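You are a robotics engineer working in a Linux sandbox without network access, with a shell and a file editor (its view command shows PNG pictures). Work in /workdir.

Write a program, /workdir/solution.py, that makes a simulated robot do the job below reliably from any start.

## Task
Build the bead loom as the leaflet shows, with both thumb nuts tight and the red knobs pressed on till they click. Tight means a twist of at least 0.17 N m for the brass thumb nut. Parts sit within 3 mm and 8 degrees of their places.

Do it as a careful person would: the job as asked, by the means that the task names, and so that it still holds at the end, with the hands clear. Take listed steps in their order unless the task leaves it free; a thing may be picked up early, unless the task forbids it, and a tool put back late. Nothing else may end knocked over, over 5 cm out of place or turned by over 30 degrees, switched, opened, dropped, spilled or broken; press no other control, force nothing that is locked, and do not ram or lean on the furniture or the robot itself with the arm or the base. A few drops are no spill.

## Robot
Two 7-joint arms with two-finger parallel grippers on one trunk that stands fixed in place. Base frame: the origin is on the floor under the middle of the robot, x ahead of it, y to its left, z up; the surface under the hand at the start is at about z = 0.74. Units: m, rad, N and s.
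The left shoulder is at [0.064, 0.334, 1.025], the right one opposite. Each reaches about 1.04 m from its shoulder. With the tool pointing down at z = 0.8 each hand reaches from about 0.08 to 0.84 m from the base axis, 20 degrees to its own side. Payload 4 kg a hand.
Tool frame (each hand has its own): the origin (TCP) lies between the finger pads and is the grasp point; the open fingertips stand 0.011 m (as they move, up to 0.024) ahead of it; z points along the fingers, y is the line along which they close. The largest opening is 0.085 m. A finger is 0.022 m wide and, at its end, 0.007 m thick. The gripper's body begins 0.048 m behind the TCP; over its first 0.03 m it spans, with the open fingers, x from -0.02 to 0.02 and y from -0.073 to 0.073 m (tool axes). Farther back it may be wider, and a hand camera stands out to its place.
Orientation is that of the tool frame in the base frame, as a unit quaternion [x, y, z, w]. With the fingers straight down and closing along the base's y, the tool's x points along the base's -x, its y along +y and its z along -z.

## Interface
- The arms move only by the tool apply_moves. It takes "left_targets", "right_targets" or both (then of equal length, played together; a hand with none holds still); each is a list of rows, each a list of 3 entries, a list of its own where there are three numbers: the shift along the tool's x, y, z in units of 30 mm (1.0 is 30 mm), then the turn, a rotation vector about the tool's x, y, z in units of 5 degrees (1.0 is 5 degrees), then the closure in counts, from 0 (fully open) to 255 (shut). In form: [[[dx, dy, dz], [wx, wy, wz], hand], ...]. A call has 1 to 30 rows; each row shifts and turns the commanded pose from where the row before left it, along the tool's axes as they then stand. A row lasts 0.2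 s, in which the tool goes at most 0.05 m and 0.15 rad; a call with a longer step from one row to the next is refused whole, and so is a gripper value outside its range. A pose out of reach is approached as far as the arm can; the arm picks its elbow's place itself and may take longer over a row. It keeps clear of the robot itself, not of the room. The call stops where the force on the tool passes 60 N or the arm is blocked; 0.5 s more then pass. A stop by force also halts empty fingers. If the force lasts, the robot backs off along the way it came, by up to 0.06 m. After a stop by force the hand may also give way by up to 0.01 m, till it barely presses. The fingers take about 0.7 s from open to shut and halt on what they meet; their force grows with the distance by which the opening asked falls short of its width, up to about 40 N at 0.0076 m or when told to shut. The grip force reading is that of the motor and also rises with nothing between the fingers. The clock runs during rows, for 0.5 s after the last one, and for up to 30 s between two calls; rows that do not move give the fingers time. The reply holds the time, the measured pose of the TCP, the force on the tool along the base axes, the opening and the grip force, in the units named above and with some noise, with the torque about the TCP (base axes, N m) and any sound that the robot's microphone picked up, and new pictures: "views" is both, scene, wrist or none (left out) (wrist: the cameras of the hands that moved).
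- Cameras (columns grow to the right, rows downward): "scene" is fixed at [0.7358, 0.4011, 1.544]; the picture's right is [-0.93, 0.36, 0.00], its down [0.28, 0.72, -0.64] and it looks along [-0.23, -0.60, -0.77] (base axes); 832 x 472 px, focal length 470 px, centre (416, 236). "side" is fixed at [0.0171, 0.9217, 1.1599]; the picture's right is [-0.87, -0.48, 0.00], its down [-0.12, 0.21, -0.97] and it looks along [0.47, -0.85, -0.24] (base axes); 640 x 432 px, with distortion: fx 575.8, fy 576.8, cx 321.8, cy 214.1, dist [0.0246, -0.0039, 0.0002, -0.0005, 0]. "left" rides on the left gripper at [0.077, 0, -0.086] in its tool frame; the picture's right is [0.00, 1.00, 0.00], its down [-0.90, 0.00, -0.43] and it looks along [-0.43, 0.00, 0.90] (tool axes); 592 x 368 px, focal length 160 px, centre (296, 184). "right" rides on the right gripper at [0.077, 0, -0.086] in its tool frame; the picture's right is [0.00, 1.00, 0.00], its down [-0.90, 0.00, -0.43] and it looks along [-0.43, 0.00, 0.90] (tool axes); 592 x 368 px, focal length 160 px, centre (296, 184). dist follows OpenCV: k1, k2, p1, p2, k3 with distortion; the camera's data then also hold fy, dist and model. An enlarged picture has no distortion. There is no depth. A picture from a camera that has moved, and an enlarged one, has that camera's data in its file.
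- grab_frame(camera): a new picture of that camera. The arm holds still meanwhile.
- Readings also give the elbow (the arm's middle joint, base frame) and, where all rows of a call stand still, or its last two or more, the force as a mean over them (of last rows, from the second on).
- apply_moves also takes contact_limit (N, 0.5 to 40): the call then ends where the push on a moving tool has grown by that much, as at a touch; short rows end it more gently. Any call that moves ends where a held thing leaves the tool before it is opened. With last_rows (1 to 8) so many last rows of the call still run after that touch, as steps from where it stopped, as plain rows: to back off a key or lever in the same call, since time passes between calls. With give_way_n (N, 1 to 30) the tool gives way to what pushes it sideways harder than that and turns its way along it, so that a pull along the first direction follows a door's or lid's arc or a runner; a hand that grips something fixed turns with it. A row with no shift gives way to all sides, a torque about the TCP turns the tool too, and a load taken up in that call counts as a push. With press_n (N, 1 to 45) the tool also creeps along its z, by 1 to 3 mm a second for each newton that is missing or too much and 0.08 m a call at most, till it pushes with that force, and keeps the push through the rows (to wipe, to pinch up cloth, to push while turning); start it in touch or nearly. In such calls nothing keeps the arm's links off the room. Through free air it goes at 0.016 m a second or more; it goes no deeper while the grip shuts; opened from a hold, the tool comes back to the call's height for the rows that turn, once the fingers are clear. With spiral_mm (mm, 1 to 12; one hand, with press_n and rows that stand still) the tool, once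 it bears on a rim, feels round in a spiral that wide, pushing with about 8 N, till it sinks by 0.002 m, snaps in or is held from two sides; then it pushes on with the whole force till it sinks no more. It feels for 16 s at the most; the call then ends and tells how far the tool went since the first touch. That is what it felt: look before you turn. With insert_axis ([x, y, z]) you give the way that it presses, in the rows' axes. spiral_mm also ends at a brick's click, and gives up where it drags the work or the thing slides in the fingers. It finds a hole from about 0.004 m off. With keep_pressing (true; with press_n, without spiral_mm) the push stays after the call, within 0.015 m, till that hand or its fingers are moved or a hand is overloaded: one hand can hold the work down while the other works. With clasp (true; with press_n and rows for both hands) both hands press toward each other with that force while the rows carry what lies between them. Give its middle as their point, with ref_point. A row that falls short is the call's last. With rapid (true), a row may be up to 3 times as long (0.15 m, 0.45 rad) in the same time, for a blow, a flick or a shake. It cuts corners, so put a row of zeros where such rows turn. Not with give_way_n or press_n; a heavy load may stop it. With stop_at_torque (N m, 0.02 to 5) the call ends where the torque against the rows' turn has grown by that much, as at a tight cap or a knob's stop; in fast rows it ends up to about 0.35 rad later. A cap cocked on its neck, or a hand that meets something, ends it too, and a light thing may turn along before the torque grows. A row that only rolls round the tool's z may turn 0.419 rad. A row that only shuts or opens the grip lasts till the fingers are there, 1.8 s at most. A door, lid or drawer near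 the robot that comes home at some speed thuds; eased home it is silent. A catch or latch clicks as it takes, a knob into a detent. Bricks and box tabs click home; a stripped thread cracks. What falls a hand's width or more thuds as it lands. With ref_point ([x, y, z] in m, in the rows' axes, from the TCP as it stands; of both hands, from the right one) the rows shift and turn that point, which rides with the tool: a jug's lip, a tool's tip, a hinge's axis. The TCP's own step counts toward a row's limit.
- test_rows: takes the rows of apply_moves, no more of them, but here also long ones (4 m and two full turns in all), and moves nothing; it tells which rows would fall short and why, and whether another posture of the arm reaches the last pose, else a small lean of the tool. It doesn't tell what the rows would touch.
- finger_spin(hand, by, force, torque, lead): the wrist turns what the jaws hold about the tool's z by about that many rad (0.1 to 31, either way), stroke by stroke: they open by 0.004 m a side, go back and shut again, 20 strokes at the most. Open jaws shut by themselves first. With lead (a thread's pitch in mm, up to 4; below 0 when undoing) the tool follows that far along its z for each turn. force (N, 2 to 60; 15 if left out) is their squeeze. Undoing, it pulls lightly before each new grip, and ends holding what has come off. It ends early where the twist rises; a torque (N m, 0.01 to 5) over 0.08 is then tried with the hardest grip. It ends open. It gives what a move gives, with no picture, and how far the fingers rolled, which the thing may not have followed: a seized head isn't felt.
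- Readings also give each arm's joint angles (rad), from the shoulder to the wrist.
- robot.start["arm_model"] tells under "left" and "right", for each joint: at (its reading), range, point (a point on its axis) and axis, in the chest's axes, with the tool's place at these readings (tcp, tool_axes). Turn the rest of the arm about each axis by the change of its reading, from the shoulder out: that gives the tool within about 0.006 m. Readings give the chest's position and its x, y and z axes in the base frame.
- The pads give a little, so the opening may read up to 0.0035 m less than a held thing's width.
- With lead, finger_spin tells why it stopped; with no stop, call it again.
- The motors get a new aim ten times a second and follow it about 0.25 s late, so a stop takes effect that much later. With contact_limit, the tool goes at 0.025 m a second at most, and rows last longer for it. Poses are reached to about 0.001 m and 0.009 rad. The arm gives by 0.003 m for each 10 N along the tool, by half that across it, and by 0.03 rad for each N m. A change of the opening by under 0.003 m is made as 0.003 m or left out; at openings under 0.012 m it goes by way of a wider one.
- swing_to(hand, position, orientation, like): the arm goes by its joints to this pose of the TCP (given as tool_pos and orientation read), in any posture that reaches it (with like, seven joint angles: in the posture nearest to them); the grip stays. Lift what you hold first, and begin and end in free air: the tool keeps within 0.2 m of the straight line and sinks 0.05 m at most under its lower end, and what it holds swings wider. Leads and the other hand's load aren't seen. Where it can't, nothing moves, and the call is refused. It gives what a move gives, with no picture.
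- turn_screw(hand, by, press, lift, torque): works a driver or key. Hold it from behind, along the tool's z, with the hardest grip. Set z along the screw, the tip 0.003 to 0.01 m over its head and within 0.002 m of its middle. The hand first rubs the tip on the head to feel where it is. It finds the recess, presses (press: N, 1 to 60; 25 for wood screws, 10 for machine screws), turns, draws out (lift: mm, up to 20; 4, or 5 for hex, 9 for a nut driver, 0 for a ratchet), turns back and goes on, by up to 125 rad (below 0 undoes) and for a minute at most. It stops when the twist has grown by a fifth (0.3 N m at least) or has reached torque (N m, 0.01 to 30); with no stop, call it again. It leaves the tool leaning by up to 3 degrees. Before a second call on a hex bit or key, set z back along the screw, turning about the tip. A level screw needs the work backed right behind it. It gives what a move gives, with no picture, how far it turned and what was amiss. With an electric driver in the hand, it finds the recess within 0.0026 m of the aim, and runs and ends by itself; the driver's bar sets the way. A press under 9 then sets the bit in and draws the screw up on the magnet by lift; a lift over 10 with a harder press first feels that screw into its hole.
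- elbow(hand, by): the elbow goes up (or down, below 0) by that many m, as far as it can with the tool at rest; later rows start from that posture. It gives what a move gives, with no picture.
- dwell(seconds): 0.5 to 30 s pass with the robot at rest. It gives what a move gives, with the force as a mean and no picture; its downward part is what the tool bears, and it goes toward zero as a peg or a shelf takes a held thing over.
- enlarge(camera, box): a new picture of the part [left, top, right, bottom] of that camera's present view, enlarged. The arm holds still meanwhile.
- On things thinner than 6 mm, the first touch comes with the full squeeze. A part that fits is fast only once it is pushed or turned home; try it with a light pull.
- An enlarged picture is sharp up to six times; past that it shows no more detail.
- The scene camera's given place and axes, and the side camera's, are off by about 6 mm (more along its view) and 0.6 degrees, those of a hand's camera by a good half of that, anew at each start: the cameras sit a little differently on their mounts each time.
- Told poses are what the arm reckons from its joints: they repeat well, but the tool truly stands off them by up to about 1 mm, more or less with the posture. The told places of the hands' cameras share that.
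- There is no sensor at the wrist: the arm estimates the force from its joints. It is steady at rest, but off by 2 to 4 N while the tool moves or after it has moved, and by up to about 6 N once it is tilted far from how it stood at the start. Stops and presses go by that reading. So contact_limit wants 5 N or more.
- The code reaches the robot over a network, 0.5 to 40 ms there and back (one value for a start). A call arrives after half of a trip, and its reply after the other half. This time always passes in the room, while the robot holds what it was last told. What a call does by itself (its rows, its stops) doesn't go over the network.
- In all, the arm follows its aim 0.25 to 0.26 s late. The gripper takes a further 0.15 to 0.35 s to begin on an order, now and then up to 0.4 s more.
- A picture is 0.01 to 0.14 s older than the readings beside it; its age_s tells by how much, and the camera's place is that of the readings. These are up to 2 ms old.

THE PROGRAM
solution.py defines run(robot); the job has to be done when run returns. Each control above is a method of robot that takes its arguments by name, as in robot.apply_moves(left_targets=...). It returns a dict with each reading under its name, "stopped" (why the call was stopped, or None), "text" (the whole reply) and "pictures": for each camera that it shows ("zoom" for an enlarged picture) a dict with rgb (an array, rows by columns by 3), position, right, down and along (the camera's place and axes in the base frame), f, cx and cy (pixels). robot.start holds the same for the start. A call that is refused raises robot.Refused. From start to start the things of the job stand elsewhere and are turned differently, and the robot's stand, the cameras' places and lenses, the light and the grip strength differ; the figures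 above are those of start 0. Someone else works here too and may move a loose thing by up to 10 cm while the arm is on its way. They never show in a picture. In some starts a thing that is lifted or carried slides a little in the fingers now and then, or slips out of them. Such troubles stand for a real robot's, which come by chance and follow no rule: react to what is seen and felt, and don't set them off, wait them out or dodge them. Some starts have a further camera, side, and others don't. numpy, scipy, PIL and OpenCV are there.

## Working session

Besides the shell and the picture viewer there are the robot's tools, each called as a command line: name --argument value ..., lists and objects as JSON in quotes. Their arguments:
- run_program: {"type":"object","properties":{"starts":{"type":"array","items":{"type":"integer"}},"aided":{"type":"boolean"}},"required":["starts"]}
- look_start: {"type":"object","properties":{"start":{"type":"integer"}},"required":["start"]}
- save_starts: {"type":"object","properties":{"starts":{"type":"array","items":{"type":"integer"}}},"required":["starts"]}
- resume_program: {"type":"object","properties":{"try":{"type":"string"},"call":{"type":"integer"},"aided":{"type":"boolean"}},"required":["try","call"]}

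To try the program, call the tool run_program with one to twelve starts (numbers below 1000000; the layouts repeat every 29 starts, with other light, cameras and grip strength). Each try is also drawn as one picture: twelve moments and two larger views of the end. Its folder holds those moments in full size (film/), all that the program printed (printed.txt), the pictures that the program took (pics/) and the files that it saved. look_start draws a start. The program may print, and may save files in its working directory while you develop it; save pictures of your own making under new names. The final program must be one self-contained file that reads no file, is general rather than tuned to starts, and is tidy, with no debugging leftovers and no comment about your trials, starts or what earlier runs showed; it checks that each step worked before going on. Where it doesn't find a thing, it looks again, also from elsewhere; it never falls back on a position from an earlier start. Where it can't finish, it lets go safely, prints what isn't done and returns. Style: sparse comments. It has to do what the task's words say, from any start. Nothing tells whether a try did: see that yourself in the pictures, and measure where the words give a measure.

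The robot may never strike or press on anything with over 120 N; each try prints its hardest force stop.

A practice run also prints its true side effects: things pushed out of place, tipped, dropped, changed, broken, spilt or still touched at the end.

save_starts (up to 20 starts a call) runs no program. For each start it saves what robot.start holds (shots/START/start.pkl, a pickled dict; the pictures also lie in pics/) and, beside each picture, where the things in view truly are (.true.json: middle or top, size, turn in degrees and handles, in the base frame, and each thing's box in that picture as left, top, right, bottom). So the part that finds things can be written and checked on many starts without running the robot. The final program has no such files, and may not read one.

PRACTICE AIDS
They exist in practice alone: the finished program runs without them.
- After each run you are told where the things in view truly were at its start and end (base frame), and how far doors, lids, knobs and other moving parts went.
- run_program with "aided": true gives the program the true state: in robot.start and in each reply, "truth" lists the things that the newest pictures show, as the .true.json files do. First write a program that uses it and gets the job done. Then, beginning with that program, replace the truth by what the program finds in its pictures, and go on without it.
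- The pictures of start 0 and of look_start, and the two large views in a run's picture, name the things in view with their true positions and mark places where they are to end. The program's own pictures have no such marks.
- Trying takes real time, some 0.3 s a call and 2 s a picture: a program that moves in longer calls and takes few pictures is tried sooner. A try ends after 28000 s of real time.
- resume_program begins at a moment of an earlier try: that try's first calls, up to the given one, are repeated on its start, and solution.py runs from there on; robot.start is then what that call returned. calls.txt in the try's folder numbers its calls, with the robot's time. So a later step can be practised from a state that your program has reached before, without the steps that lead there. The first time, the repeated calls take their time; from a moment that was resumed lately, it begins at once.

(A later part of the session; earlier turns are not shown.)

```bash
cd /workdir && cat src/g_bench* dev/harness.py
```

```text
# ---------------------------------------------------------------- what is where

HEADINGS = np.radians(np.arange(0, 360, 5))
OVER_ALL = TABLE + 0.155


class Lost(Trouble):
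    """A thing is not where it was last seen."""

    def __init__(self, thing):
        super().__init__(f"the {thing.name} is not where it was")
        self.thing = thing


class Bench:
    def __init__(self, robot):
        self.robot = robot
        self.left, self.right = Arm(robot, "left"), Arm(robot, "right")
        self.things, self.loom, self.busy = [], Thing("bolted", frame()), self.left
        self.scenery, self.clutter, self.bare = np.zeros(GRID, np.float32), np.zeros(GRID, bool), np.zeros(GRID, bool)
        self.loom_held = False

    @property
    def level(self):
        """The table's height as the right arm reckons it."""
        return self.loom.pose[2, 3]

    def loose(self, kind):
        return [t for t in self.things if t.kind == kind and t.seat is None]

    def seated(self, kind, end):
        return next((t for t in self.things
                     if t.kind == kind and t.seat is not None and np.sign(t.seat[0, 3]) == end), None)

    def top_side(self):
        return self.seated("plain", 0) or self.loom

    def in_place(self, but=None):
        """The things that are known to rest where they were last seen."""
        loom_lost = self.top_side().lost
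        return [t for t in self.things if t is not but and t.in_hand is None
                and not (t.lost or (t.rack and t.rack.lost) or (loom_lost and t.seat is not None))]

    def riders(self, thing):
        """All that moves with the thing, itself included."""
        on_loom = [t for t in self.things if t is self.loom or t.seat is not None]
        return on_loom if thing in on_loom else [t for t in self.things if thing in (t, t.rack)]

    def note(self, thing, pose):
        if self.loom in self.riders(thing):
            pose = flat(*pose[:2, 3], thing.pose[2, 3], yaw_of(pose))
        move = pose @ inv(thing.pose)
        for rider in self.riders(thing):
            rider.pose = move @ rider.pose

    def heights(self, but=None, trim=0):
        heights = ndimage.grey_erosion(self.scenery, 2 * trim + 1)
        for thing in self.in_place(but):
            thing.stamp(heights)
        if self.loom_held:
            hand = carry(self.left.pose, hand_points(self.left.width))
            np.maximum.at(heights, cell(hand), hand[:, 2] - TABLE)
        return heights

    def relief(self, floor, but=None, trim=0):
        """Of all that rises over that level."""
        heights = self.heights(but, trim)
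        return Relief(heights * (heights > floor - TABLE + 0.003))

    def screens(self, thing, pose=None):
        """What may stand between the right camera and the thing, were it at that pose."""
        load, move = self.right.load, np.eye(4) if pose is None else pose @ inv(thing.pose)
        poses = {t: t.pose for t in self.in_place() + [self.loom]} | {t: move @ t.pose for t in self.riders(thing)}
        if load:
            poses[load] = self.right.pose @ load.in_hand
        return [(t.body, at) for t, at in poses.items() if t is not thing] + [(BOLTS, poses[self.loom])]

    def travel(self, arm, goal):
        """Moves to a pose over the work, high enough to pass over everything."""
        if self.busy is not arm and not self.loom_held:
            self.park(self.busy)
        self.busy = arm
        arm.raise_elbow()
        points = hand_points(arm.width)
        if arm.load:
            points = np.concatenate([points, filled(arm.load.corners(arm.load.in_hand), 0.012)])
        relief, start = Relief(self.heights()), arm.aim
        floor = OVER_ALL - 0.01 if norm((goal - start)[:2, 3]) > 0.05 else TABLE + 0.015
        for height in min(start[2, 3], goal[2, 3]) + np.arange(0, 0.4, 0.015):
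            a, b = (shifted(T, UP * max(0, height - T[2, 3])) for T in (start, goal))
            stages = (carry(T, points) for T in arm.line(a, b, 0.02))
            if height > TABLE + 0.3 or all(P[:, 2].min() > floor and relief.room(P) >= 0.015 for P in stages):
                break
        if not arm.follow(arm.line(start, a) + arm.line(a, b) + arm.line(b, goal), rest=2):
            raise Trouble(f"the arm was stopped on its way: {arm.stopped}")
        arm.recall()

    def park(self, arm):
        p = np.array([0.41, 1.65 * arm.shoulder[1], TABLE + 0.34])
        arm.lift(max(0, TABLE + 0.33 - arm.at[2]), 0.04)
        if arm.cramped:
            arm.unwind()
        arm.go(frame(p, attitude(arm.bearing(p))), rest=1)
        if abs(arm.joints[0] - arm.roll_sign * arm.bearing(p)) > 1.5:
            arm.unwind()

    def scan(self, shift=0.0):
        """Wide pictures of the whole table."""
        arm, shots = self.right, []
        for i, y in enumerate(np.linspace(-0.72, 0.09, 14) + shift):
            side = y - arm.shoulder[1]
            x = (0.47, 0.57)[i % 2] - 0.25 * max(0, abs(side) - 0.25) + shift
            view = frame((x, y, TABLE + (0.36 if arm.load else 0.29)), attitude(np.pi / 2 + 0.6 * min(0, side)))
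            if not shots:
                self.travel(arm, shifted(arm.aim, UP * max(0, view[2, 3] - arm.at[2])))
            arm.go(view, rest=1)
            shots.append(arm.glance().past_load())
        return Survey(shots, self.clutter)

    def look_around(self, spot, reach):
        """Enlarged pictures of what lies within reach of a spot, from four sides."""
        arm, shots = self.right, []
        heading, away = arm.bearing(spot), norm((spot - arm.shoulder)[:2])
        over = frame((*spot[:2], TABLE + (0.36 if arm.load else 0.29)), attitude(heading))
        over = over @ frame((np.clip(away - 0.05, 0.37, arm.reach - 0.04) - away, 0, 0))
        if not arm.load:
            arm.closure = 0
        for x, y in ((-0.11, -0.12), (0.04, -0.07), (0.04, 0.07), (-0.11, 0.12)):
            self.travel(arm, over @ frame((x, y, 0)))
            shots.append(arm.look(spot, reach).past_load())
        return Survey(shots, self.clutter, arm.white)

    def hover_across(self, pose, height, back):
        views = [frame((*pose[:2, 3], TABLE + height), attitude(yaw_of(pose) + end * np.pi / 2)) @ frame((-back, 0, 0))
                 for end in ENDS]
        self.travel(self.right, min(views, key=self.right.twist))

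    def read_side(self, pose):
        """Looks at a loom side closely and tells which one it is and how it lies."""
        arm = self.right
        self.hover_across(pose, 0.24, 0.04)
        shots = [arm.look(Thing("plain", pose).corners(), 0.02)]
        blank = Body(slabs=SLAB)
        pose = search(blank, pose, shots, sweep(span(12, 1.5), span(12, 1.5), span(12, 6), yaw=span(45, 15)))
        pose, share, _ = fit(blank, pose, shots, (5, 5, 8, 1, 1, 30))

        def darkness(at, holes):
            spots = carry(at, np.array([(x, y, z) for x, y, _, z, _ in holes]) * MM)
            return ramp(shots[0].colours(shots[0].project(spots))[:, 0] / arm.white[0], 0.7, 0.5)

        pose = max((pose, pose @ flat(0, 0, 0, np.pi)), key=lambda at: darkness(at, PIN_HOLES).sum())
        if share < 0.5 or darkness(pose, PIN_HOLES).sum() < 1.5:
            return None
        drilled = fit(Body(holes=BOLT_HOLES), pose, shots, (0.5,) * 6, reaches=(3, 2))[1] > 0.75
        plain = drilled and darkness(pose, BOLT_HOLES).min() > 0.3
        return Thing("plain" if plain else "bolted", flat(*pose[:2, 3], TABLE, yaw_of(pose)))

    def calibrate(self, side):
        arm, traces = self.right, []
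        middle, screens = side.pose[:3, 3], [(BOLTS, side.pose)]
        for swing, lean, x, y, z in ((1.6, 0, 0.04, 0.04, 0.21), (0.8, 0.35, -0.06, 0, 0.2), (0, 0, 0, -0.06, 0.19),
                                     (-0.8, -0.2, -0.02, 0.03, 0.22), (-1.6, 0, -0.05, 0, 0.19)):
            heading = arm.bearing(middle) + swing
            back = (0.03 + 0.2 * lean) * attitude(heading)[:, 0]
            self.travel(arm, frame(middle + (x, y, z) - back, attitude(heading, lean)))
            shots = [arm.look(carry(side.pose, [(end * x, y, 0.012) for x in (0.04, 0.13) for y in (-0.028, 0.028)]))
                     for end in ENDS]
            pose = search(side.body, side.pose, shots,
                          sweep(span(15, 1.5), span(15, 1.5), span(15, 3), yaw=span(20, 20)), screens)
            pose = search(side.body, pose, shots,
                          sweep(span(1.5, 0.5), span(1.5, 0.5), span(3, 1), yaw=span(14, 7)), screens)
            pose, share, found = fit(side.body, pose, shots, (2, 2, 2, 2, 2, 10), screens, reaches=(8, 4, 2))
            if share < 0.5:
                raise Lost(side)
            traces += [trace.weeded(pose) for trace in found]
        side.pose, error = fit_mount(arm, side.pose, traces)
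        if error > 2.5:
            arm.mount = np.eye(4)
            raise Trouble("the views of the bolted side disagree")
        side.pose, _ = fit_mount(arm, side.pose, traces, arm.trace_pads())
        arm.calibrated = True

    def take_stock(self, shift):
        arm, survey = self.right, self.scan(shift)
        arm.white = np.median(survey.whites, 0)
        self.things, self.scenery, sides = [], survey.heights(), {}
        for _, pose in survey.bars("pine", 0.26, 0.056, 0.012)[:4]:
            side = self.read_side(pose) if len(sides) < 2 else None
            if side:
                sides.setdefault(side.kind, side)
        self.things += sides.values()
        if "bolted" in sides:
            self.loom = sides["bolted"]
            self.calibrate(self.loom)
        for pose in self.racks(survey)[:2]:
            rack = Thing("rack", pose)
            self.things += [rack] + [Thing(kind, pose @ frame(p), rack) for kind, p in RACK_PLACES.items()]
        for kind, count in (("bolted", 1), ("plain", 1), ("rack", 2)):
            if len(self.loose(kind)) < count:
                raise Trouble(f"a {NAMES.get(kind, kind)} was not found")
        for kind, colour in COLOURS.items():
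            found = [(score, *survey.refine(Thing(kind, pose)))
                     for score, pose in survey.rounds(colour, SIZES[kind][0] / 2, SIZES[kind][1])]
            for score, merit, pose in sorted(found + 2 * [(0, 0, self.loom.pose)], key=lambda f: -f[0] * f[1])[:2]:
                self.things.append(Thing(kind, flat(*pose[:2, 3], TABLE)))
                self.things[-1].lost = score * merit < 0.3
        for thing in set(self.things) - {self.loom}:
            thing.pose = shifted(thing.pose, UP * (self.level - TABLE))
        self.set_scenery(survey.heights())
        self.set_clutter(survey)

    def set_clutter(self, survey):
        """Marks what is neither the kit nor bare table, and the bare table round the kit."""
        survey.mark_strays(self.in_place())
        clutter = survey.mosaic("stray", 0.01) > 0.3
        for thing in self.in_place():
            clutter[thing.footprint() < 0.015] = False
        self.clutter = ndimage.binary_dilation(ndimage.binary_opening(clutter), iterations=3)
        corners = np.concatenate([t.corners()[:, :2] for t in self.in_place()])
        among = ((GRID_XY > corners.min(0)) & (GRID_XY < corners.max(0))).all(-1)
        self.bare = among & (ndimage.distance_transform_edt(~self.clutter) * CELL > 0.04)

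    def set_scenery(self, heights):
        """Keeps the heights of all that is not part of the kit. Leaflets go on rising behind their mapped part."""
        heights = ndimage.grey_closing(heights, 9)
        for thing in self.in_place():
            heights[thing.footprint() < 0.025] = 0
        self.scenery = np.where(heights < 0.025, ndimage.grey_opening(heights, 4), heights)
        tall = cv2.dilate((self.scenery > 0.17).astype(np.uint8), np.ones((30, 1), np.uint8), anchor=(0, 29))
        self.scenery[tall > 0] = 0.27

    @staticmethod
    def racks(survey):
        oak = survey.mosaic("oak", 0.07)
        return [max((pose, pose @ flat(0, 0, 0, np.pi)), key=lambda at: oak[cell(carry(at, RACK_PLACES["spacer"]))])
                for _, pose in survey.bars("oak", 0.17, 0.046, 0.02)]

    def inspect(self, thing, reach, least=0.45):
        """Measures a loose thing from where the right hand is."""
        shots, screens = [self.right.look(thing.corners(), reach * MM + 0.005)], self.screens(thing)
        yaws = span(4 * reach, 10) if thing.body.slabs or thing.lying else (0,)
        steps, about = sweep(span(reach, 0.7), span(reach, 0.7), yaw=yaws), thing.level_frame()
        pose = search(thing.body, thing.pose, shots, steps, screens, about)
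        pose, share, traces = fit(thing.body, pose, shots, ON_TABLE, screens, about)
        if share < least or (thing.length > 0.05 and firmness(pose, traces) < 0.22):
            raise Lost(thing)
        self.note(thing, pose)


# ---------------------------------------------------------------- finding what has strayed

class Seeker(Bench):
    def support(self, point):
        """The point let down onto the table or board under it."""
        tops = [t.corners()[:, 2].max() for t in self.in_place() if t.body.slabs and t.footprint(point[:2]) < 0]
        return np.append(point[:2], max([self.level] + [z for z in tops if z < point[2] + 0.025]))

    def guesses(self, survey, thing):
        """For each place where the thing may be, the ways in which it may rest there."""
        kind, groups = thing.kind, []
        if thing.body.slabs:
            free = thing in self.loose("plain")
            for lift in (0, 0.092, 0.126) if free else (thing.pose[2, 3] - TABLE,):
                for _, pose in survey.bars("oak" if kind == "rack" else "pine", thing.length, thing.width,
                                           lift + thing.height, 0.25)[:3]:
                    ways = [Thing(kind, pose @ flat(0, 0, lift, yaw)) for yaw in (0, np.pi)]
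                    groups.append(ways if free else [max(ways, key=lambda way: way.pose[:, 0] @ thing.pose[:, 0])])
        elif kind in COLOURS:
            ways = [np.eye(3), turn((np.pi, 0, 0))] + [on_side(heading) for heading in np.arange(0, np.pi, 0.26)]
            for floor in (0, 0.104):
                spots = [self.support(pose[:3, 3])
                         for _, pose in survey.rounds(COLOURS[kind], thing.width / 2, thing.height, floor, 0.4)]
                groups += [[resting(kind, p, R) for R in ways] for p in spots if p[2] > TABLE + floor - 0.01]
        else:
            survey.mark_strays(self.in_place(thing))
            groups += [[resting(kind, self.support(pose[:3, 3]), on_side(yaw_of(pose) + yaw))
                        for yaw in (0, np.pi)[:1 if kind in REVERSIBLE else 2]]
                       for _, pose in survey.bars("stray", 0.08, thing.width, 0.014, 0.15)[:5]]
            groups += [[Thing(kind, rack.pose @ frame(RACK_PLACES[kind]))] for rack in self.loose("rack")]
            if kind == "spacer":
                groups += [[Thing(kind, frame(self.support(pose[:3, 3])))]
                           for _, pose in survey.rounds("oak", thing.width / 2, thing.height, bare=0)[:3]]
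        if not thing.body.slabs:
            groups += [[Thing(kind, self.loom.pose @ seat(kind, end) @ frame(UP * lift * MM))
                        for lift in range(0, SEATS[kind][3], 2)] for end in ENDS]
        alike = [t.middle for t in self.in_place(thing) if t.width == thing.width]
        tall = cv2.dilate(self.scenery, np.ones((5, 5), np.uint8)) > 0.03
        return [group for group in groups if not tall[cell(group[0].middle)]
                and all(norm(middle - group[0].middle) > 0.6 * thing.width for middle in alike)]

    def best_way(self, survey, thing, ways):
        """(merit, way) of the way of resting that suits the pictures best."""
        def best(starts, askew):
            return max((survey.refine(way, self.screens(thing, way.pose), askew) for way in starts), key=lambda f: f[0])

        merit, pose = best(ways, False)
        if merit < 0.62 and len(self.riders(thing)) == 1:
            better, askew = best([Thing(thing.kind, pose)] if thing.kind in COLOURS else ways, True)
            if better > merit + 0.15:
                merit, pose = better - 0.08, askew
        return merit, Thing(thing.kind, pose)

    def right_way_round(self, survey, found, screens):
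        """Tells a knob's ends apart by its bore. Of equal ends, the one away from the robot is taken as the foot."""
        footward = found.middle - self.right.shoulder if found.lying else -UP
        if found.kind in REVERSIBLE and found.pose[:3, 2] @ footward > 0:
            return found.reversed()
        if found.kind != "knob":
            return found
        ways = [found, Thing("knob", survey.refine(found.reversed(), screens)[1])]

        def facing(view):
            way, shot = view
            foot = way.pose[:3, 3]
            hidden = any(body.hides(carry(inv(at), shot.eye), carry(inv(at), [foot]))[0] for body, at in screens)
            return unit(foot - shot.eye) @ way.pose[:3, 2] - (hidden or not shot.shows(shot.project(foot)))

        way, shot = max(itertools.product(ways, survey.shots), key=facing)
        red = shot.colours(shot.project(carry(way.pose, sweep((-6, 0, 6), (-6, 0, 6))[:, :3])))[:, 0]
        return way if red[4] < 0.65 * np.median(red) else ways[way is ways[0]]

    def leads(self, survey, thing):
        """The most promising guesses, each with its best way first. Far ones count less."""
        leads = []
        for ways in self.guesses(survey, thing):
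            merit, way = self.best_way(survey, thing, ways)
            if merit > 0.14:
                leads.append((merit / (0.3 + max(0.1, norm((way.middle - thing.middle)[:2]))), [way] + ways))
        return [ways for _, ways in sorted(leads, key=lambda lead: -lead[0])[:3]]

    def identify(self, survey, thing):
        for ways in self.leads(survey, thing):
            close = self.look_around(ways[0].middle, max(0.11, thing.length / 2 + 0.02))
            merit, found = self.best_way(close, thing, ways)
            if merit > (0.45 if thing.kind in COLOURS else 0.36):
                self.note(thing, self.right_way_round(close, found, self.screens(thing)).pose)
                return True
        return False

    def find(self, thing, shift=0.0):
        """Looks for a thing round its last place, then all over the table."""
        thing.lost = True
        if not thing.body.slabs:
            thing.seat, thing.rack, thing.done = None, None, False
        spot = np.append(thing.middle[:2] + shift, TABLE)
        if not (self.identify(self.look_around(spot, 0.17), thing) or self.identify(self.scan(shift), thing)):
            raise Trouble(f"the {thing.name} was not found")
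        thing.lost = False
        self.scenery[thing.footprint() < 0.008] = 0
        if thing.kind in RACK_PLACES and thing.upright:
            thing.rack = next((rack for rack in self.loose("rack") if rack.footprint(thing.pose[:2, 3]) < 0), None)
        for kind, end in STEPS:
            off = inv(self.loom.pose @ seat(kind, end)) @ thing.pose
            square = tilt_of(off) < 0.1 and (end or abs(yaw_of(off)) < 0.02)
            if kind == thing.kind and square and norm(off[:2, 3]) < 2.5 * MM and off[2, 3] < (SEATS[kind][3] + 1) * MM:
                thing.seat = seat(kind, end)

    def find_lost(self, kind, shift):
        """Boards first, since they carry the rest; then the parts of this kind."""
        for thing in sorted(self.things, key=lambda t: not t.body.slabs):
            if thing.lost and (thing.body.slabs or thing.kind == kind):
                self.find(thing, shift)




# ================= DEV HARNESS
import pickle, time, traceback, functools, sys
_FITS = []
np.set_printoptions(suppress=True, linewidth=200, precision=2)
_LOG = open('log.txt', 'w'); _N = [0]; _D = [0]; _T0 = time.time(); _IND = [0]; _SUM = []; _LOST = [0]
def log(*a):
    print(f'[{_N[0]}]' + ' ' * _IND[0], *a, file=_LOG, flush=True)
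def ps(T):
    return f'{(T[:3,3]*1000).round(1)} yaw {np.degrees(yaw_of(T)):.1f} ax {(T[:2,2]*1000).round(0)}'
class _Rob:
    def __init__(s, r): s._r = r; s.start = r.start; s.Refused = r.Refused; s.truth = []
    def __getattr__(s, k):
        if k.startswith('_'): raise AttributeError(k)
        def f(**kw):
            _N[0] += 1
            r = getattr(s._r, k)(**kw)
            if r.get('truth'): s.truth = r['truth']
            if k not in ('enlarge', 'grab_frame'):
                side = 'left' if 'left_targets' in kw else 'right'
                ex = [l for l in r['text'].split('\n') if not l.startswith(('left_', 'right_', 'chest', 'time')) and 'joints allow' not in l and 'stops so far' not in l]
                opt = {a: b for a, b in kw.items() if 'targets' not in a and 'axis' not in a}
                if (ex and k != 'elbow') or r['stopped']:
                    log('  >', k, opt, ex, 't', r.get('time'), r.get(side + '_tool_pos'), 'F', r.get(side + '_wrist_force'), 'T', r.get(side + '_ft_torque'), 'w', r.get(side + '_grip_width'))
            return r
        return f
def _pack(shots): return [dict(f=s.f, centre=s.centre, told=s.told, tool=s.tool, width=s.width, mount=s.arm.mount, white=s.arm.white, jpg=cv2.imencode('.jpg', s.rgb.astype(np.uint8), [1, 97, cv2.IMWRITE_JPEG_SAMPLING_FACTOR, cv2.IMWRITE_JPEG_SAMPLING_FACTOR_444])[1]) for s in shots]
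_si = Shot.__init__
def _shot_init(s, picture, arm):
    _si(s, picture, arm); s.width = arm.width
Shot.__init__ = _shot_init
_fit = fit
def fit(body, pose, shots, spread, screens=(), about=None, reaches=(6, 3, 2)):
    out = _fit(body, pose, shots, spread, screens, about, reaches)
    if sys._getframe(1).f_code.co_name == 'refine': return out
    _FITS.append(dict(n=_D[0], call=_N[0], kind=next((k for k, b in BODIES.items() if b is body), 'x'), start=pose, pose=out[0], share=out[1], by=sys._getframe(1).f_code.co_name,
                      shots=_pack(shots)))
    name = next((k for k, b in BODIES.items() if b is body), 'x')
    d = inv(pose) @ out[0]
    log('fit', name, f'#{_D[0]} share {out[1]:.2f} n', sum(len(t.P) for t in out[2]), ps(out[0]), 'd', d[:3, 3] * 1000, (turn_of(d[:3, :3]) * 1000).round(0))
    ims = []
    for s in shots:
        im = cv2.resize(s.rgb.astype(np.uint8), None, fx=2, fy=2, interpolation=cv2.INTER_CUBIC)
        for t in out[2]:
            if t.shot is s:
                for u, m, w in zip(s.project(carry(out[0], t.P)), t.miss(out[0]), t.weight):
                    cv2.circle(im, tuple(int(v) for v in (u + .5) * 2), 1, (0, 255, 0) if abs(m) < 1 and w > .45 else (255, 0, 255), -1)
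        ims.append(im)
    cv2.imwrite(f'dbg_{_D[0]:03d}_{name}_c{_N[0]}.jpg', np.vstack(ims)[..., ::-1], [1, 80]); _D[0] += 1
    return out
def _short(a):
    if isinstance(a, Thing): return a.kind + str((a.middle * 1000).round(0)) + ('' if a.pose[2, 2] > .999 else str(a.pose[:3, 2].round(2)))
    if isinstance(a, Arm): return a.side
    if isinstance(a, Survey) or (isinstance(a, list) and a and not isinstance(a[0], float)): return ''
    if isinstance(a, np.ndarray): return ps(a) if a.shape == (4, 4) else '..'
    if isinstance(a, (tuple, list)): return '(' + ','.join(_short(x) for x in a[:6]) + ')'
    if isinstance(a, float): return f'{a:.4g}'
    return str(a)[:30]
def _wrap(cls, name):
    f = getattr(cls, name)
    def g(self, *a, **k):
        name == 'best_way' or log(name, *[_short(x) for x in a]); _IND[0] += 1
        try:
            r = f(self, *a, **k)
        except Trouble as e:
            if not hasattr(e, 'seen'):
                e.seen = 1; _LOST[0] += name == 'find'; log('!!!', type(e).__name__, e); _SUM.append(f'{_N[0]}:{name}:{str(e)[:60]}')
            if _LOST[0] > 1: raise RuntimeError('abort')
            raise
        finally: _IND[0] -= 1
        if name == 'settle':
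            log(' miss', ((carry(a[0], a[1]) - carry(self.pose, a[1])) * 1000).round(2).tolist(), 'rot', (turn_of(a[0][:3, :3] @ self.pose[:3, :3].T) * 1000).round(0), 'F', self.force)
        elif name in ('measure_held', 'pick') and self.busy.load:
            log(' in_hand', ps(self.busy.load.in_hand), 'w', self.busy.width)
        elif name == 'hold_loom':
            log(' left', self.left.joints, self.left.width, self.left.force)
        elif name == 'calibrate':
            log(' mount', self.right.mount[:3, 3] * 1000, turn_of(self.right.mount[:3, :3]) * 1000)
        elif name == 'look_around':
            cv2.imwrite(f'dbg_{_D[0]:03d}_around_c{_N[0]}.jpg', np.vstack([np.hstack([s.rgb.astype(np.uint8) for s in r.shots[i:i + 2]]) for i in (0, 2)])[..., ::-1], [1, 85]); _D[0] += 1
            _FITS.append(dict(n=_D[0], call=_N[0], kind='x', by='around', shots=_pack(r.shots)))
        elif name in ('measure_loom', 'scan', 'leads'): pass
        elif r is not None: log(' ->', _short(r))
        if name == 'take_stock':
            for t in self.things: log('   ', t.kind, ps(t.pose))
        if name in ('prepare', 'put_on', 'step', 'fetch', 'take_in'): _save(self, name)
        return r
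    setattr(cls, name, g)
def _save(b, name):
    th = b.things
    ix = lambda t: th.index(t) if t in th else None
    st = {k: v for k, v in vars(b).items() if not isinstance(v, (Arm, Thing)) and k not in ('things', 'robot') and not callable(v)}
    st['scenery'] = st['scenery'].astype(np.float16)
    import gzip
    pickle.dump(dict(st=st, things=[{k: (ix(v) if k == 'rack' else v) for k, v in vars(t).items() if k != 'body'} for t in th], loom=ix(b.loom), busy=b.busy.side,
        arms={a.side: {k: (ix(v) if k == 'load' else v) for k, v in vars(a).items() if k != 'robot'} for a in (b.left, b.right)}), gzip.open(f'state_{_N[0]:04d}_{name}.pkl', 'wb'))
def restore(robot, path):
    import gzip, glob
    path = sorted(glob.glob(path))[-1]
    d = pickle.load(gzip.open(path)); b = Builder.__new__(Builder); vars(b).update(d['st']); b.scenery = b.scenery.astype(np.float32); b.robot = robot
    b.things = [Thing(t['kind'], t['pose']) for t in d['things']]
    for t, s in zip(b.things, d['things']):
        vars(t).update(s); t.rack = None if s['rack'] is None else b.things[s['rack']]
        t.width, t.height, t.grip = SIZES[t.kind]
    b.loom = b.things[d['loom']]
    for k, v in d['arms'].items():
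        a = Arm.__new__(Arm); vars(a).update(v); a.robot = robot; setattr(b, k, a); a.load = None if a.load is None else b.things[a.load]
    b.busy = getattr(b, d['busy'])
    if not hasattr(b, 'clutter'):
        b.clutter, b.loom_held = np.zeros(GRID, bool), False
        for a in (b.left, b.right): a.limits, a.cramped = np.array([2.2, 1.95, 2.4]), False
    _N[0] = int(path.split('state_')[1][:4])
    return b
for _n, _f in list((n, c) for c in Builder.__mro__[:-1] for n, f in vars(c).items() if callable(f) and not isinstance(f, staticmethod)):
    if _n not in ('__init__', 'loose', 'heights', 'screens', 'build', 'standoff', 'travel', 'note', 'top_side', 'persist', 'useful_grasp', 'grasps', 'free_spots', 'guesses', 'set_scenery', 'seated', 'in_place', 'support', 'riders', 'relief', 'landings', 'undone', 'assemble', 'any_grasps', 'holds', 'grip_nut', 'set_clutter', 'find_lost'): _wrap(_f, _n)
_wrap(Arm, 'settle')
_run = run
def main(robot): _run(robot)
def run(robot):
    try: main(_Rob(robot))
    except Exception: log(traceback.format_exc()); print(traceback.format_exc().strip().split('\n')[-1][-100:])
    pickle.dump(_FITS, open('fits.pkl', 'wb'))
    print('real', round(time.time() - _T0), 's;', _SUM)
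```

```bash
cd /workdir && grep -n "tighten" runs/036_start6/log.txt | head; awk '/tighten/{f=1} f' runs/036_start6/log.txt | cut -c1-210 | grep -v "fit nut" | head -130
```

```text
300:[308]  tighten nut[ 554. -260.  849.]
399:[462]  tighten nut[ 545. -257.  850.]
437:[507]  tighten nut[ 539. -254.  849.]
473:[550]  tighten nut[ 537. -252.  849.]
521:[611]  tighten nut[ 532. -249.  850.]
565:[665]  tighten nut[ 526. -243.  849.]
601:[709]  tighten nut[ 524. -240.  849.]
639:[757]  tighten nut[ 520. -234.  849.]
679:[808]  tighten nut[ 514. -225.  849.]
[308]  tighten nut[ 554. -260.  849.]
[308]   hold_loom ..
[308]    park right
[313]    left [0.382, 1.058, -0.049, 1.241, -1.262, 1.044, -0.984] 0.0074 [-1.8 -2.3  2.6]
[313]   free_swing nut[ 554. -260.  856.]
[313]    -> (-2.209,2.491)
[315]   measure_nut nut[ 554. -260.  856.]
[315]    measure_loom -0.038
[317]     fit plain #59 share 0.65 n 154 [ 565.7 -297.4  831.9] yaw -91.1 ax [0. 0.] d [ 0.03  0.06 -0.14] [-0. -0.  6.]
[318]    -> 0.005883
[319]   run_down nut[ 553. -258.  855.] 4.7
[326]   measure_nut nut[ 553. -258.  855.]
[326]    measure_loom -0.038
[328]     fit plain #61 share 0.68 n 152 [ 565.2 -297.3  831.8] yaw -91.7 ax [0. 0.] d [-0.1  -0.16 -0.15] [-0. -0. -1.]
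[329]    -> 0.005245
[330]   run_down nut[ 553. -260.  855.] 4.7
[337]   measure_nut nut[ 553. -260.  855.]
[337]    measure_loom -0.038
[339]     fit plain #63 share 0.68 n 151 [ 565.4 -297.4  831.8] yaw -91.7 ax [0. 0.] d [-0.63  0.19 -0.15] [-0. -0.  1.]
[340]    -> 0.004762
[341]   run_down nut[ 553. -260.  854.] 4.7
[348]   measure_nut nut[ 553. -260.  854.]
[348]    measure_loom -0.038
[350]     fit plain #65 share 0.68 n 152 [ 565.4 -297.4  831.8] yaw -91.7 ax [0. 0.] d [ 0.68 -0.02 -0.19] [-0. -0.  0.]
[351]    -> 0.003885
[352]   run_down nut[ 554. -260.  853.] 4.7
[359]   measure_nut nut[ 554. -260.  853.]
[359]    measure_loom -0.038
[361]     fit plain #67 share 0.65 n 150 [ 565.4 -297.4  831.9] yaw -91.6 ax [0. 0.] d [-0.01  0.   -0.12] [-0. -0.  1.]
[362]    -> 0.003048
[363]   run_down nut[ 554. -260.  853.] 4.7
[370]   measure_nut nut[ 554. -260.  853.]
[370]    measure_loom -0.038
[372]     fit plain #69 share 0.67 n 149 [ 565.1 -297.6  831.9] yaw -91.7 ax [0. 0.] d [-0.56  0.49 -0.07] [-0. -0. -1.]
[373]    -> 0.00193
[374]   run_down nut[ 554. -260.  851.] 4.7
[381]   measure_nut nut[ 554. -260.  851.]
[381]    measure_loom -0.038
[383]     fit plain #71 share 0.68 n 147 [ 565.6 -297.3  831.8] yaw -91.6 ax [0. 0.] d [-0.23  0.47 -0.18] [-0. -0.  2.]
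[384]    -> 0.001842
[385]   run_down nut[ 554. -260.  851.] 4.7
[392]   measure_nut nut[ 554. -260.  851.]
[392]    measure_loom -0.038
[394]     fit plain #73 share 0.64 n 142 [ 565.4 -297.3  831.9] yaw -91.7 ax [0. 0.] d [-0.03 -0.16 -0.13] [-0. -0. -1.]
[395]    -> 0.000994
[396]   run_down nut[ 554. -260.  850.] 2.475
[403]   measure_nut nut[ 554. -260.  850.]
[403]    measure_loom -0.038
[405]     fit plain #75 share 0.69 n 143 [ 565.4 -297.1  831.7] yaw -91.7 ax [ 0. -0.] d [ 0.53 -0.03 -0.24] [-0.  0.  0.]
[406]    -> 0.0006429
[407]   try_twist nut[ 554. -260.  850.] False
[411]    -> 0
[411]   try_twist nut[ 554. -260.  850.] False
[415]    -> 0.03
[415]   try_twist nut[ 554. -260.  850.] False
[417]      > apply_moves {'stop_at_torque': 0.17} ['stopped in row 8 (right hand): the torque grew by the amount asked; the commanded pose is now the measured one'] t 620.3 [0.554, -0.2598, 0.8711] F [0.4, 0.5,
[419]    -> 0.02
[419]   try_twist nut[ 554. -260.  850.] False
[421]      > apply_moves {'stop_at_torque': 0.17} ['stopped in row 7 (right hand): the torque grew by the amount asked; the commanded pose is now the measured one'] t 626.1 [0.554, -0.2598, 0.8711] F [0.0, 0.1,
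[423]    -> 0.03
[423]   try_twist nut[ 554. -260.  850.] False
[425]      > apply_moves {'stop_at_torque': 0.17} ['stopped in row 7 (right hand): the torque grew by the amount asked; the commanded pose is now the measured one'] t 632.2 [0.5538, -0.2598, 0.8711] F [-1.2, 0.
[427]    -> 0.17
[427]   try_twist nut[ 554. -260.  850.] True
[430]    -> 0.06
[430]   try_twist nut[ 554. -260.  850.] False
[432]      > apply_moves {'stop_at_torque': 0.17} ['stopped in row 12 (right hand): the torque grew by the amount asked; the commanded pose is now the measured one'] t 642.8 [0.5525, -0.2598, 0.8711] F [-0.6, 0
[434]    -> 0.2
[436]   measure_nut nut[ 554. -260.  850.]
[436]    measure_loom -0.038
[438]     fit plain #77 share 0.27 n 168 [ 559.6 -297.1  832. ] yaw -93.9 ax [0. 0.] d [ 0.16  0.22 -0.01] [-0. -0.  1.]
[438]     !!! Lost the plain side is not where it was
[438] take_in the plain side is not where it
[438] get_clear nut
[439]  release_loom
[439]   park right
[443] find plain[ 565. -297.  838.] 0
[443]  look_around .. 0.17
[443]   park left
[454]  identify  plain[ 565. -297.  838.]
[454]   leads  plain[ 565. -297.  838.]
[454]     -> (0.7317,plain[ 552. -295.  838.])
[454]     -> (0.1128,plain[ 543. -346.  838.])
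[454]     -> (0.1652,plain[ 561. -237.  838.])
[454]   look_around .. 0.15
[462]    -> (0.7591,plain[ 552. -295.  838.])
[462]   right_way_round  plain[ 552. -295.  838.] 
[462]    -> plain[ 552. -295.  838.]
[462]   -> True
[462] step nut -1
[462]  tighten nut[ 545. -257.  850.]
[462]   hold_loom ..
[462]    park right
[467]    left [0.361, 1.058, -0.08, 1.248, -1.243, 1.021, -0.979] 0.0074 [-0.9 -1.1  2.3]
[467]   free_swing nut[ 546. -256.  856.]
[467]    -> (-2.199,2.501)
[469]   measure_nut nut[ 546. -256.  856.]
[469]    measure_loom -0.038
[471]     fit plain #80 share 0.79 n 210 [ 552.  -294.7  832.1] yaw -99.3 ax [0. 0.] d [-0.47  0.03  0.13] [-0. -0.  1.]
[472]    -> -0.0001371
[473]   try_twist nut[ 546. -257.  849.] False
[475]      > apply_moves {'stop_at_torque': 0.17} ['stopped in row 3 (right hand): the torque grew by the amount asked; the commanded pose is now the measured one'] t 719.7 [0.5444, -0.2551, 0.8706] F [-0.2, 2.
[477]    -> 0.27
[477]   try_twist nut[ 546. -257.  849.] True
[480]    -> 0.36
[482]   measure_nut nut[ 546. -257.  849.]
[482]    measure_loom -0.038
[484]     fit plain #82 share 0.26 n 195 [ 548.1 -295.5  831.8] yaw -100.3 ax [-0. -0.] d [-0.04  0.07 -0.18] [0. 0. 1.]
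[484]     !!! Lost the plain side is not where it was
[484] take_in the plain side is not where it
[484] get_clear None
[485]  release_loom
[485]   park right
[489] find plain[ 552. -295.  838.] 0.03
[489]  look_around .. 0.17
[489]   park left
[499]  identify  plain[ 552. -295.  838.]
[499]   leads  plain[ 552. -295.  838.]
[499]     -> (0.7895,plain[ 540. -293.  838.])
[499]     -> (0.1913,plain[ 517. -369.  838.])
[499]     -> (0.2077,plain[ 557. -235.  838.])
[499]   look_around .. 0.15
[507]    -> (0.8066,plain[ 540. -293.  838.])
[507]   right_way_round  plain[ 540. -293.  838.] 
[507]    -> plain[ 540. -293.  838.]
[507]   -> True
[507] step nut -1
[507]  tighten nut[ 539. -254.  849.]
[507]   hold_loom ..
[507]    park right
```

```bash
cd /workdir && for s in 3 6 11 12 13 14 15 24 25; do echo "== $s"; awk '/ tighten /{printf "\nT: "} /try_twist/{p=$NF; f=1} f&&/stopped in row/{match($0,/row [0-9]+/); printf "(%s)", substr($0,RSTART+4,RLENGTH-4)} f&&/->/{printf "%s%s ", substr(p,1,1), $NF; f=0} /measure_nut/{m=1} m&&/fit plain/{s=$6} m&&/->/{printf "[g%.1f s%s] ", $NF*1000, s; m=0} /!!!/{printf "LOST "; m=0}' runs/036_start$s/log.txt; echo; done
```

```text
== 3

T: [g6.0 s0.60] [g5.0 s0.65] [g4.3 s0.63] [g3.2 s0.63] [g2.8 s0.66] [g2.2 s0.65] [g1.2 s0.66] [g0.5 s0.65] F0 (4)F0 F0.03 (12)F0.02 (6)F0.02 (5)F-0.02 [g0.5 s0.68] F0.01 F0.02 F0 F0.03 [g-0.4 s0.79] (9)F0.12 T0.14 T0.18 T-0.03 (7)F0.23 T0.41 [g-0.1 s0.72] 
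T: [g5.7 s0.69] [g4.7 s0.72] [g4.0 s0.78] [g3.1 s0.69] [g2.3 s0.69] [g2.0 s0.75] [g0.9 s0.72] [g0.5 s0.76] F0.02 F0.01 (5)F0 F0.01 F-0.04 [g0.4 s0.74] F-0.01 (11)F-0.01 F0 F0.02 [g0.1 s0.75] F-0.01 F0.03 (4)F0 F0.04 (3)F0.03 (3)F0.07 (3)F0.29 [g-0.3 s0.72] 
== 6

T: [g5.9 s0.65] [g5.2 s0.68] [g4.8 s0.68] [g3.9 s0.68] [g3.0 s0.65] [g1.9 s0.67] [g1.8 s0.68] [g1.0 s0.64] [g0.6 s0.69] F0 F0.03 (8)F0.02 (7)F0.03 (7)F0.17 T0.06 (12)F0.2 LOST 
T: [g-0.1 s0.79] (3)F0.27 T0.36 LOST 
T: [g-0.0 s0.77] (4)F0.3 LOST 
T: [g0.1 s0.77] (6)F0.14 T0.24 T0.16 T0.12 T0.11 T0.22 T0.36 LOST 
T: [g-0.3 s0.68] (3)F0.07 (3)F0.04 (4)F0.16 T0.28 LOST 
T: [g-0.5 s0.75] (3)F0.36 LOST 
T: [g-0.6 s0.73] (3)F0.16 T0.3 LOST 
T: [g-0.4 s0.78] (6)F0.26 T0.26 T0.26 LOST 
T: [g-0.2 s0.74] (4)F0.21 T0.13 T0.06 (3)F0.2 T0.47 LOST 
== 11

T: [g6.0 s0.54] [g5.1 s0.70] [g4.3 s0.63] [g3.6 s0.61] [g2.9 s0.65] [g1.9 s0.63] [g1.2 s0.61] [g0.8 s0.68] F0.02 F-0.01 F0.01 F-0.01 [g0.2 s0.70] F0 F0.01 F0.01 F0.02 [g-0.1 s0.74] (11)F0.08 (12)F0.23 T0.22 T0.15 T0.13 T-0.01 (3)F0.23 T0.28 [g-0.1 s0.66] 
T: [g6.2 s0.67] [g5.5 s0.75] [g4.2 s0.69] [g3.7 s0.62] [g3.1 s0.66] [g2.1 s0.72] [g1.6 s0.62] [g0.8 s0.66] [g0.2 s0.66] F0.01 F0 F0 F0.01 [g-0.0 s0.68] F0 (12)F0.1 T0.06 (6)F0.26 T0.26 T0.2 T0.17 T0.07 (5)F0.28 [g-0.3 s0.65] 
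== 12
LOST 
T: [g5.4 s0.69] [g4.3 s0.64] [g3.7 s0.66] [g2.5 s0.63] [g2.4 s0.67] [g1.9 s0.65] [g0.9 s0.63] [g0.6 s0.66] F0.02 F0 (11)F0.02 F0.02 [g0.1 s0.62] (12)F0.03 F0.01 F0.01 (6)F0.01 F0.02 [g-0.2 s0.69] F0 (10)F0.01 F-0.01 F0.06 [g-0.4 s0.77] (3)F0.07 (3)F0.14 T0.17 T0.24 T0.31 [g-0.4 s0.74] 
T: [g5.7 s0.75] [g5.1 s0.77] [g3.9 s0.71] [g2.9 s0.70] [g2.6 s0.80] [g1.7 s0.80] [g1.1 s0.77] [g1.0 s0.79] [g0.1 s0.78] F0.01 F0 F0.03 (3)F0.02 (7)F0 F-0.02 [g-0.1 s0.75] (12)F0.07 (7)F0.38 [g-0.2 s0.66] LOST LOST 
== 13
LOST 
T: [g5.8 s0.77] [g4.8 s0.76] [g4.1 s0.61] [g3.3 s0.67] [g2.8 s0.66] [g2.2 s0.61] [g1.2 s0.71] [g0.2 s0.67] F0.02 F0 F0.02 F0 [g0.2 s0.64] F0.03 F0.04 F0 F-0.04 [g0.0 s0.74] (10)F0.26 T0.21 T0.09 T0.06 (4)F0.18 T0.24 T0.17 T0.17 T0.05 (5)F0.25 LOST 
T: [g-0.5 s0.66] F0.22 T0.21 T0.11 T0.03 (3)F0.13 T0.33 LOST 
T: [g-0.6 s0.73] (4)F0.34 LOST 
T: [g-0.3 s0.70] (6)F0.19 T0.25 T0.22 T0.13 T0.03 (4)F0.24 T0.21 T0.15 T0.15 T0.09 T0.13 T0.29 LOST 
T: [g-0.6 s0.76] (2)F0.1 T0.01 (3)F0.17 T0.32 [g-0.3 s0.77] 
T: [g5.7 s0.76] [g5.0 s0.70] [g4.2 s0.75] [g3.6 s0.76] [g2.9 s0.75] [g1.8 s0.77] [g1.4 s0.76] [g0.5 s0.77] F0 F0 F0.03 (9)F0.02 F0.03 [g-0.1 s0.77] F0.01 F0.03 F-0.04 (3)F0.17 T0.14 T0.21 T0.26 T0.16 [g0.1 s0.73] T0.07 (3)F0.26 T0.31 [g-0.2 s0.76] 
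== 14

T: [g5.5 s0.56] [g4.8 s0.49] [g4.0 s0.56] [g3.0 s0.49] [g2.3 s0.52] [g1.4 s0.51] [g1.0 s0.48] [g0.8 s0.54] [g0.4 s0.49] F0.03 F0.05 F0.01 (6)F0.03 F-0.01 [g-0.3 s0.54] F0.02 F0 F0.02 (7)F0.01 F0.05 [g-0.1 s0.62] F0.03 (6)F0.25 T0.27 T0.24 [g-0.3 s0.67] 
T: [g5.4 s0.69] [g4.6 s0.74] [g4.1 s0.74] [g2.9 s0.78] [g2.4 s0.72] [g1.8 s0.72] [g1.0 s0.76] [g0.4 s0.74] F0 F0.02 F0.02 (4)F0 F0.02 [g0.2 s0.71] F0.02 F0 F0 F0 [g-0.4 s0.74] F0 F0.01 F0.31 [g-0.4 s0.73] LOST 
== 15

T: [g5.7 s0.79] [g4.8 s0.82] [g4.2 s0.81] [g3.7 s0.81] [g3.1 s0.82] [g2.3 s0.82] [g1.5 s0.81] [g0.5 s0.80] F0.03 F0.01 F-0.02 F-0.02 [g0.5 s0.76] F0.03 (8)F0.01 F0.01 F0.24 T0.38 [g-0.3 s0.73] 
T: [g6.0 s0.76] [g5.2 s0.77] [g4.7 s0.78] [g4.0 s0.76] [g3.1 s0.78] [g2.6 s0.79] [g1.9 s0.79] [g1.1 s0.76] [g0.3 s0.82] F0.02 F-0.01 (4)F0.04 (9)F0.2 T0.27 T0.37 [g0.4 s0.72] 
== 24

T: [g5.9 s0.83] [g5.0 s0.80] [g4.4 s0.80] [g3.4 s0.78] [g3.1 s0.78] [g2.0 s0.79] [g1.1 s0.79] [g0.7 s0.77] (12)F0 F-0.01 F0.01 (5)F0.02 F0.02 [g-0.0 s0.77] F-0.02 F0.02 F0.02 F0.01 [g-0.1 s0.77] (9)F0 F0.11 T0.09 T0.16 T0.36 [g-0.4 s0.84] 
T: [g5.8 s0.83] [g4.9 s0.82] [g4.0 s0.83] [g3.2 s0.84] [g2.6 s0.82] [g2.2 s0.84] [g1.3 s0.83] [g0.3 s0.83] F0 (12)F0.04 (3)F0.03 (3)F0.02 F0.06 F0.01 [g0.2 s0.84] (4)F0 (3)F0.02 F-0.02 (3)F0.05 F0.02 F-0.03 (4)F0.16 [g-0.2 s0.83] T0.21 T0.36 [g0.2 s0.85] 
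== 25
LOST 
T: [g5.7 s0.82] [g4.8 s0.76] [g4.0 s0.78] [g3.2 s0.76] [g2.5 s0.80] [g1.6 s0.75] [g1.1 s0.78] [g0.4 s0.75] F0.01 (12)F0.01 F0.01 (12)F-0.01 [g0.2 s0.75] (8)F0.01 F0.01 F0 F0.02 F0.01 [g-0.5 s0.77] F0.02 (12)F0.12 T0.16 T0.07 (3)F0.19 T0.36 [g-0.6 s0.77] 
T: [g6.0 s0.87] [g5.4 s0.87] [g4.3 s0.90] [g3.2 s0.91] [g2.4 s0.91] [g2.1 s0.91] [g1.3 s0.91] [g0.7 s0.90] F0.01 F0.01 (8)F0.02 F0 F0.03 [g0.4 s0.88] (6)F0.01 (6)F0.03 F0.02 F0 (3)F0.21 T0.14 T0.09 T0.15 T0.32 [g-0.3 s0.90] 
```

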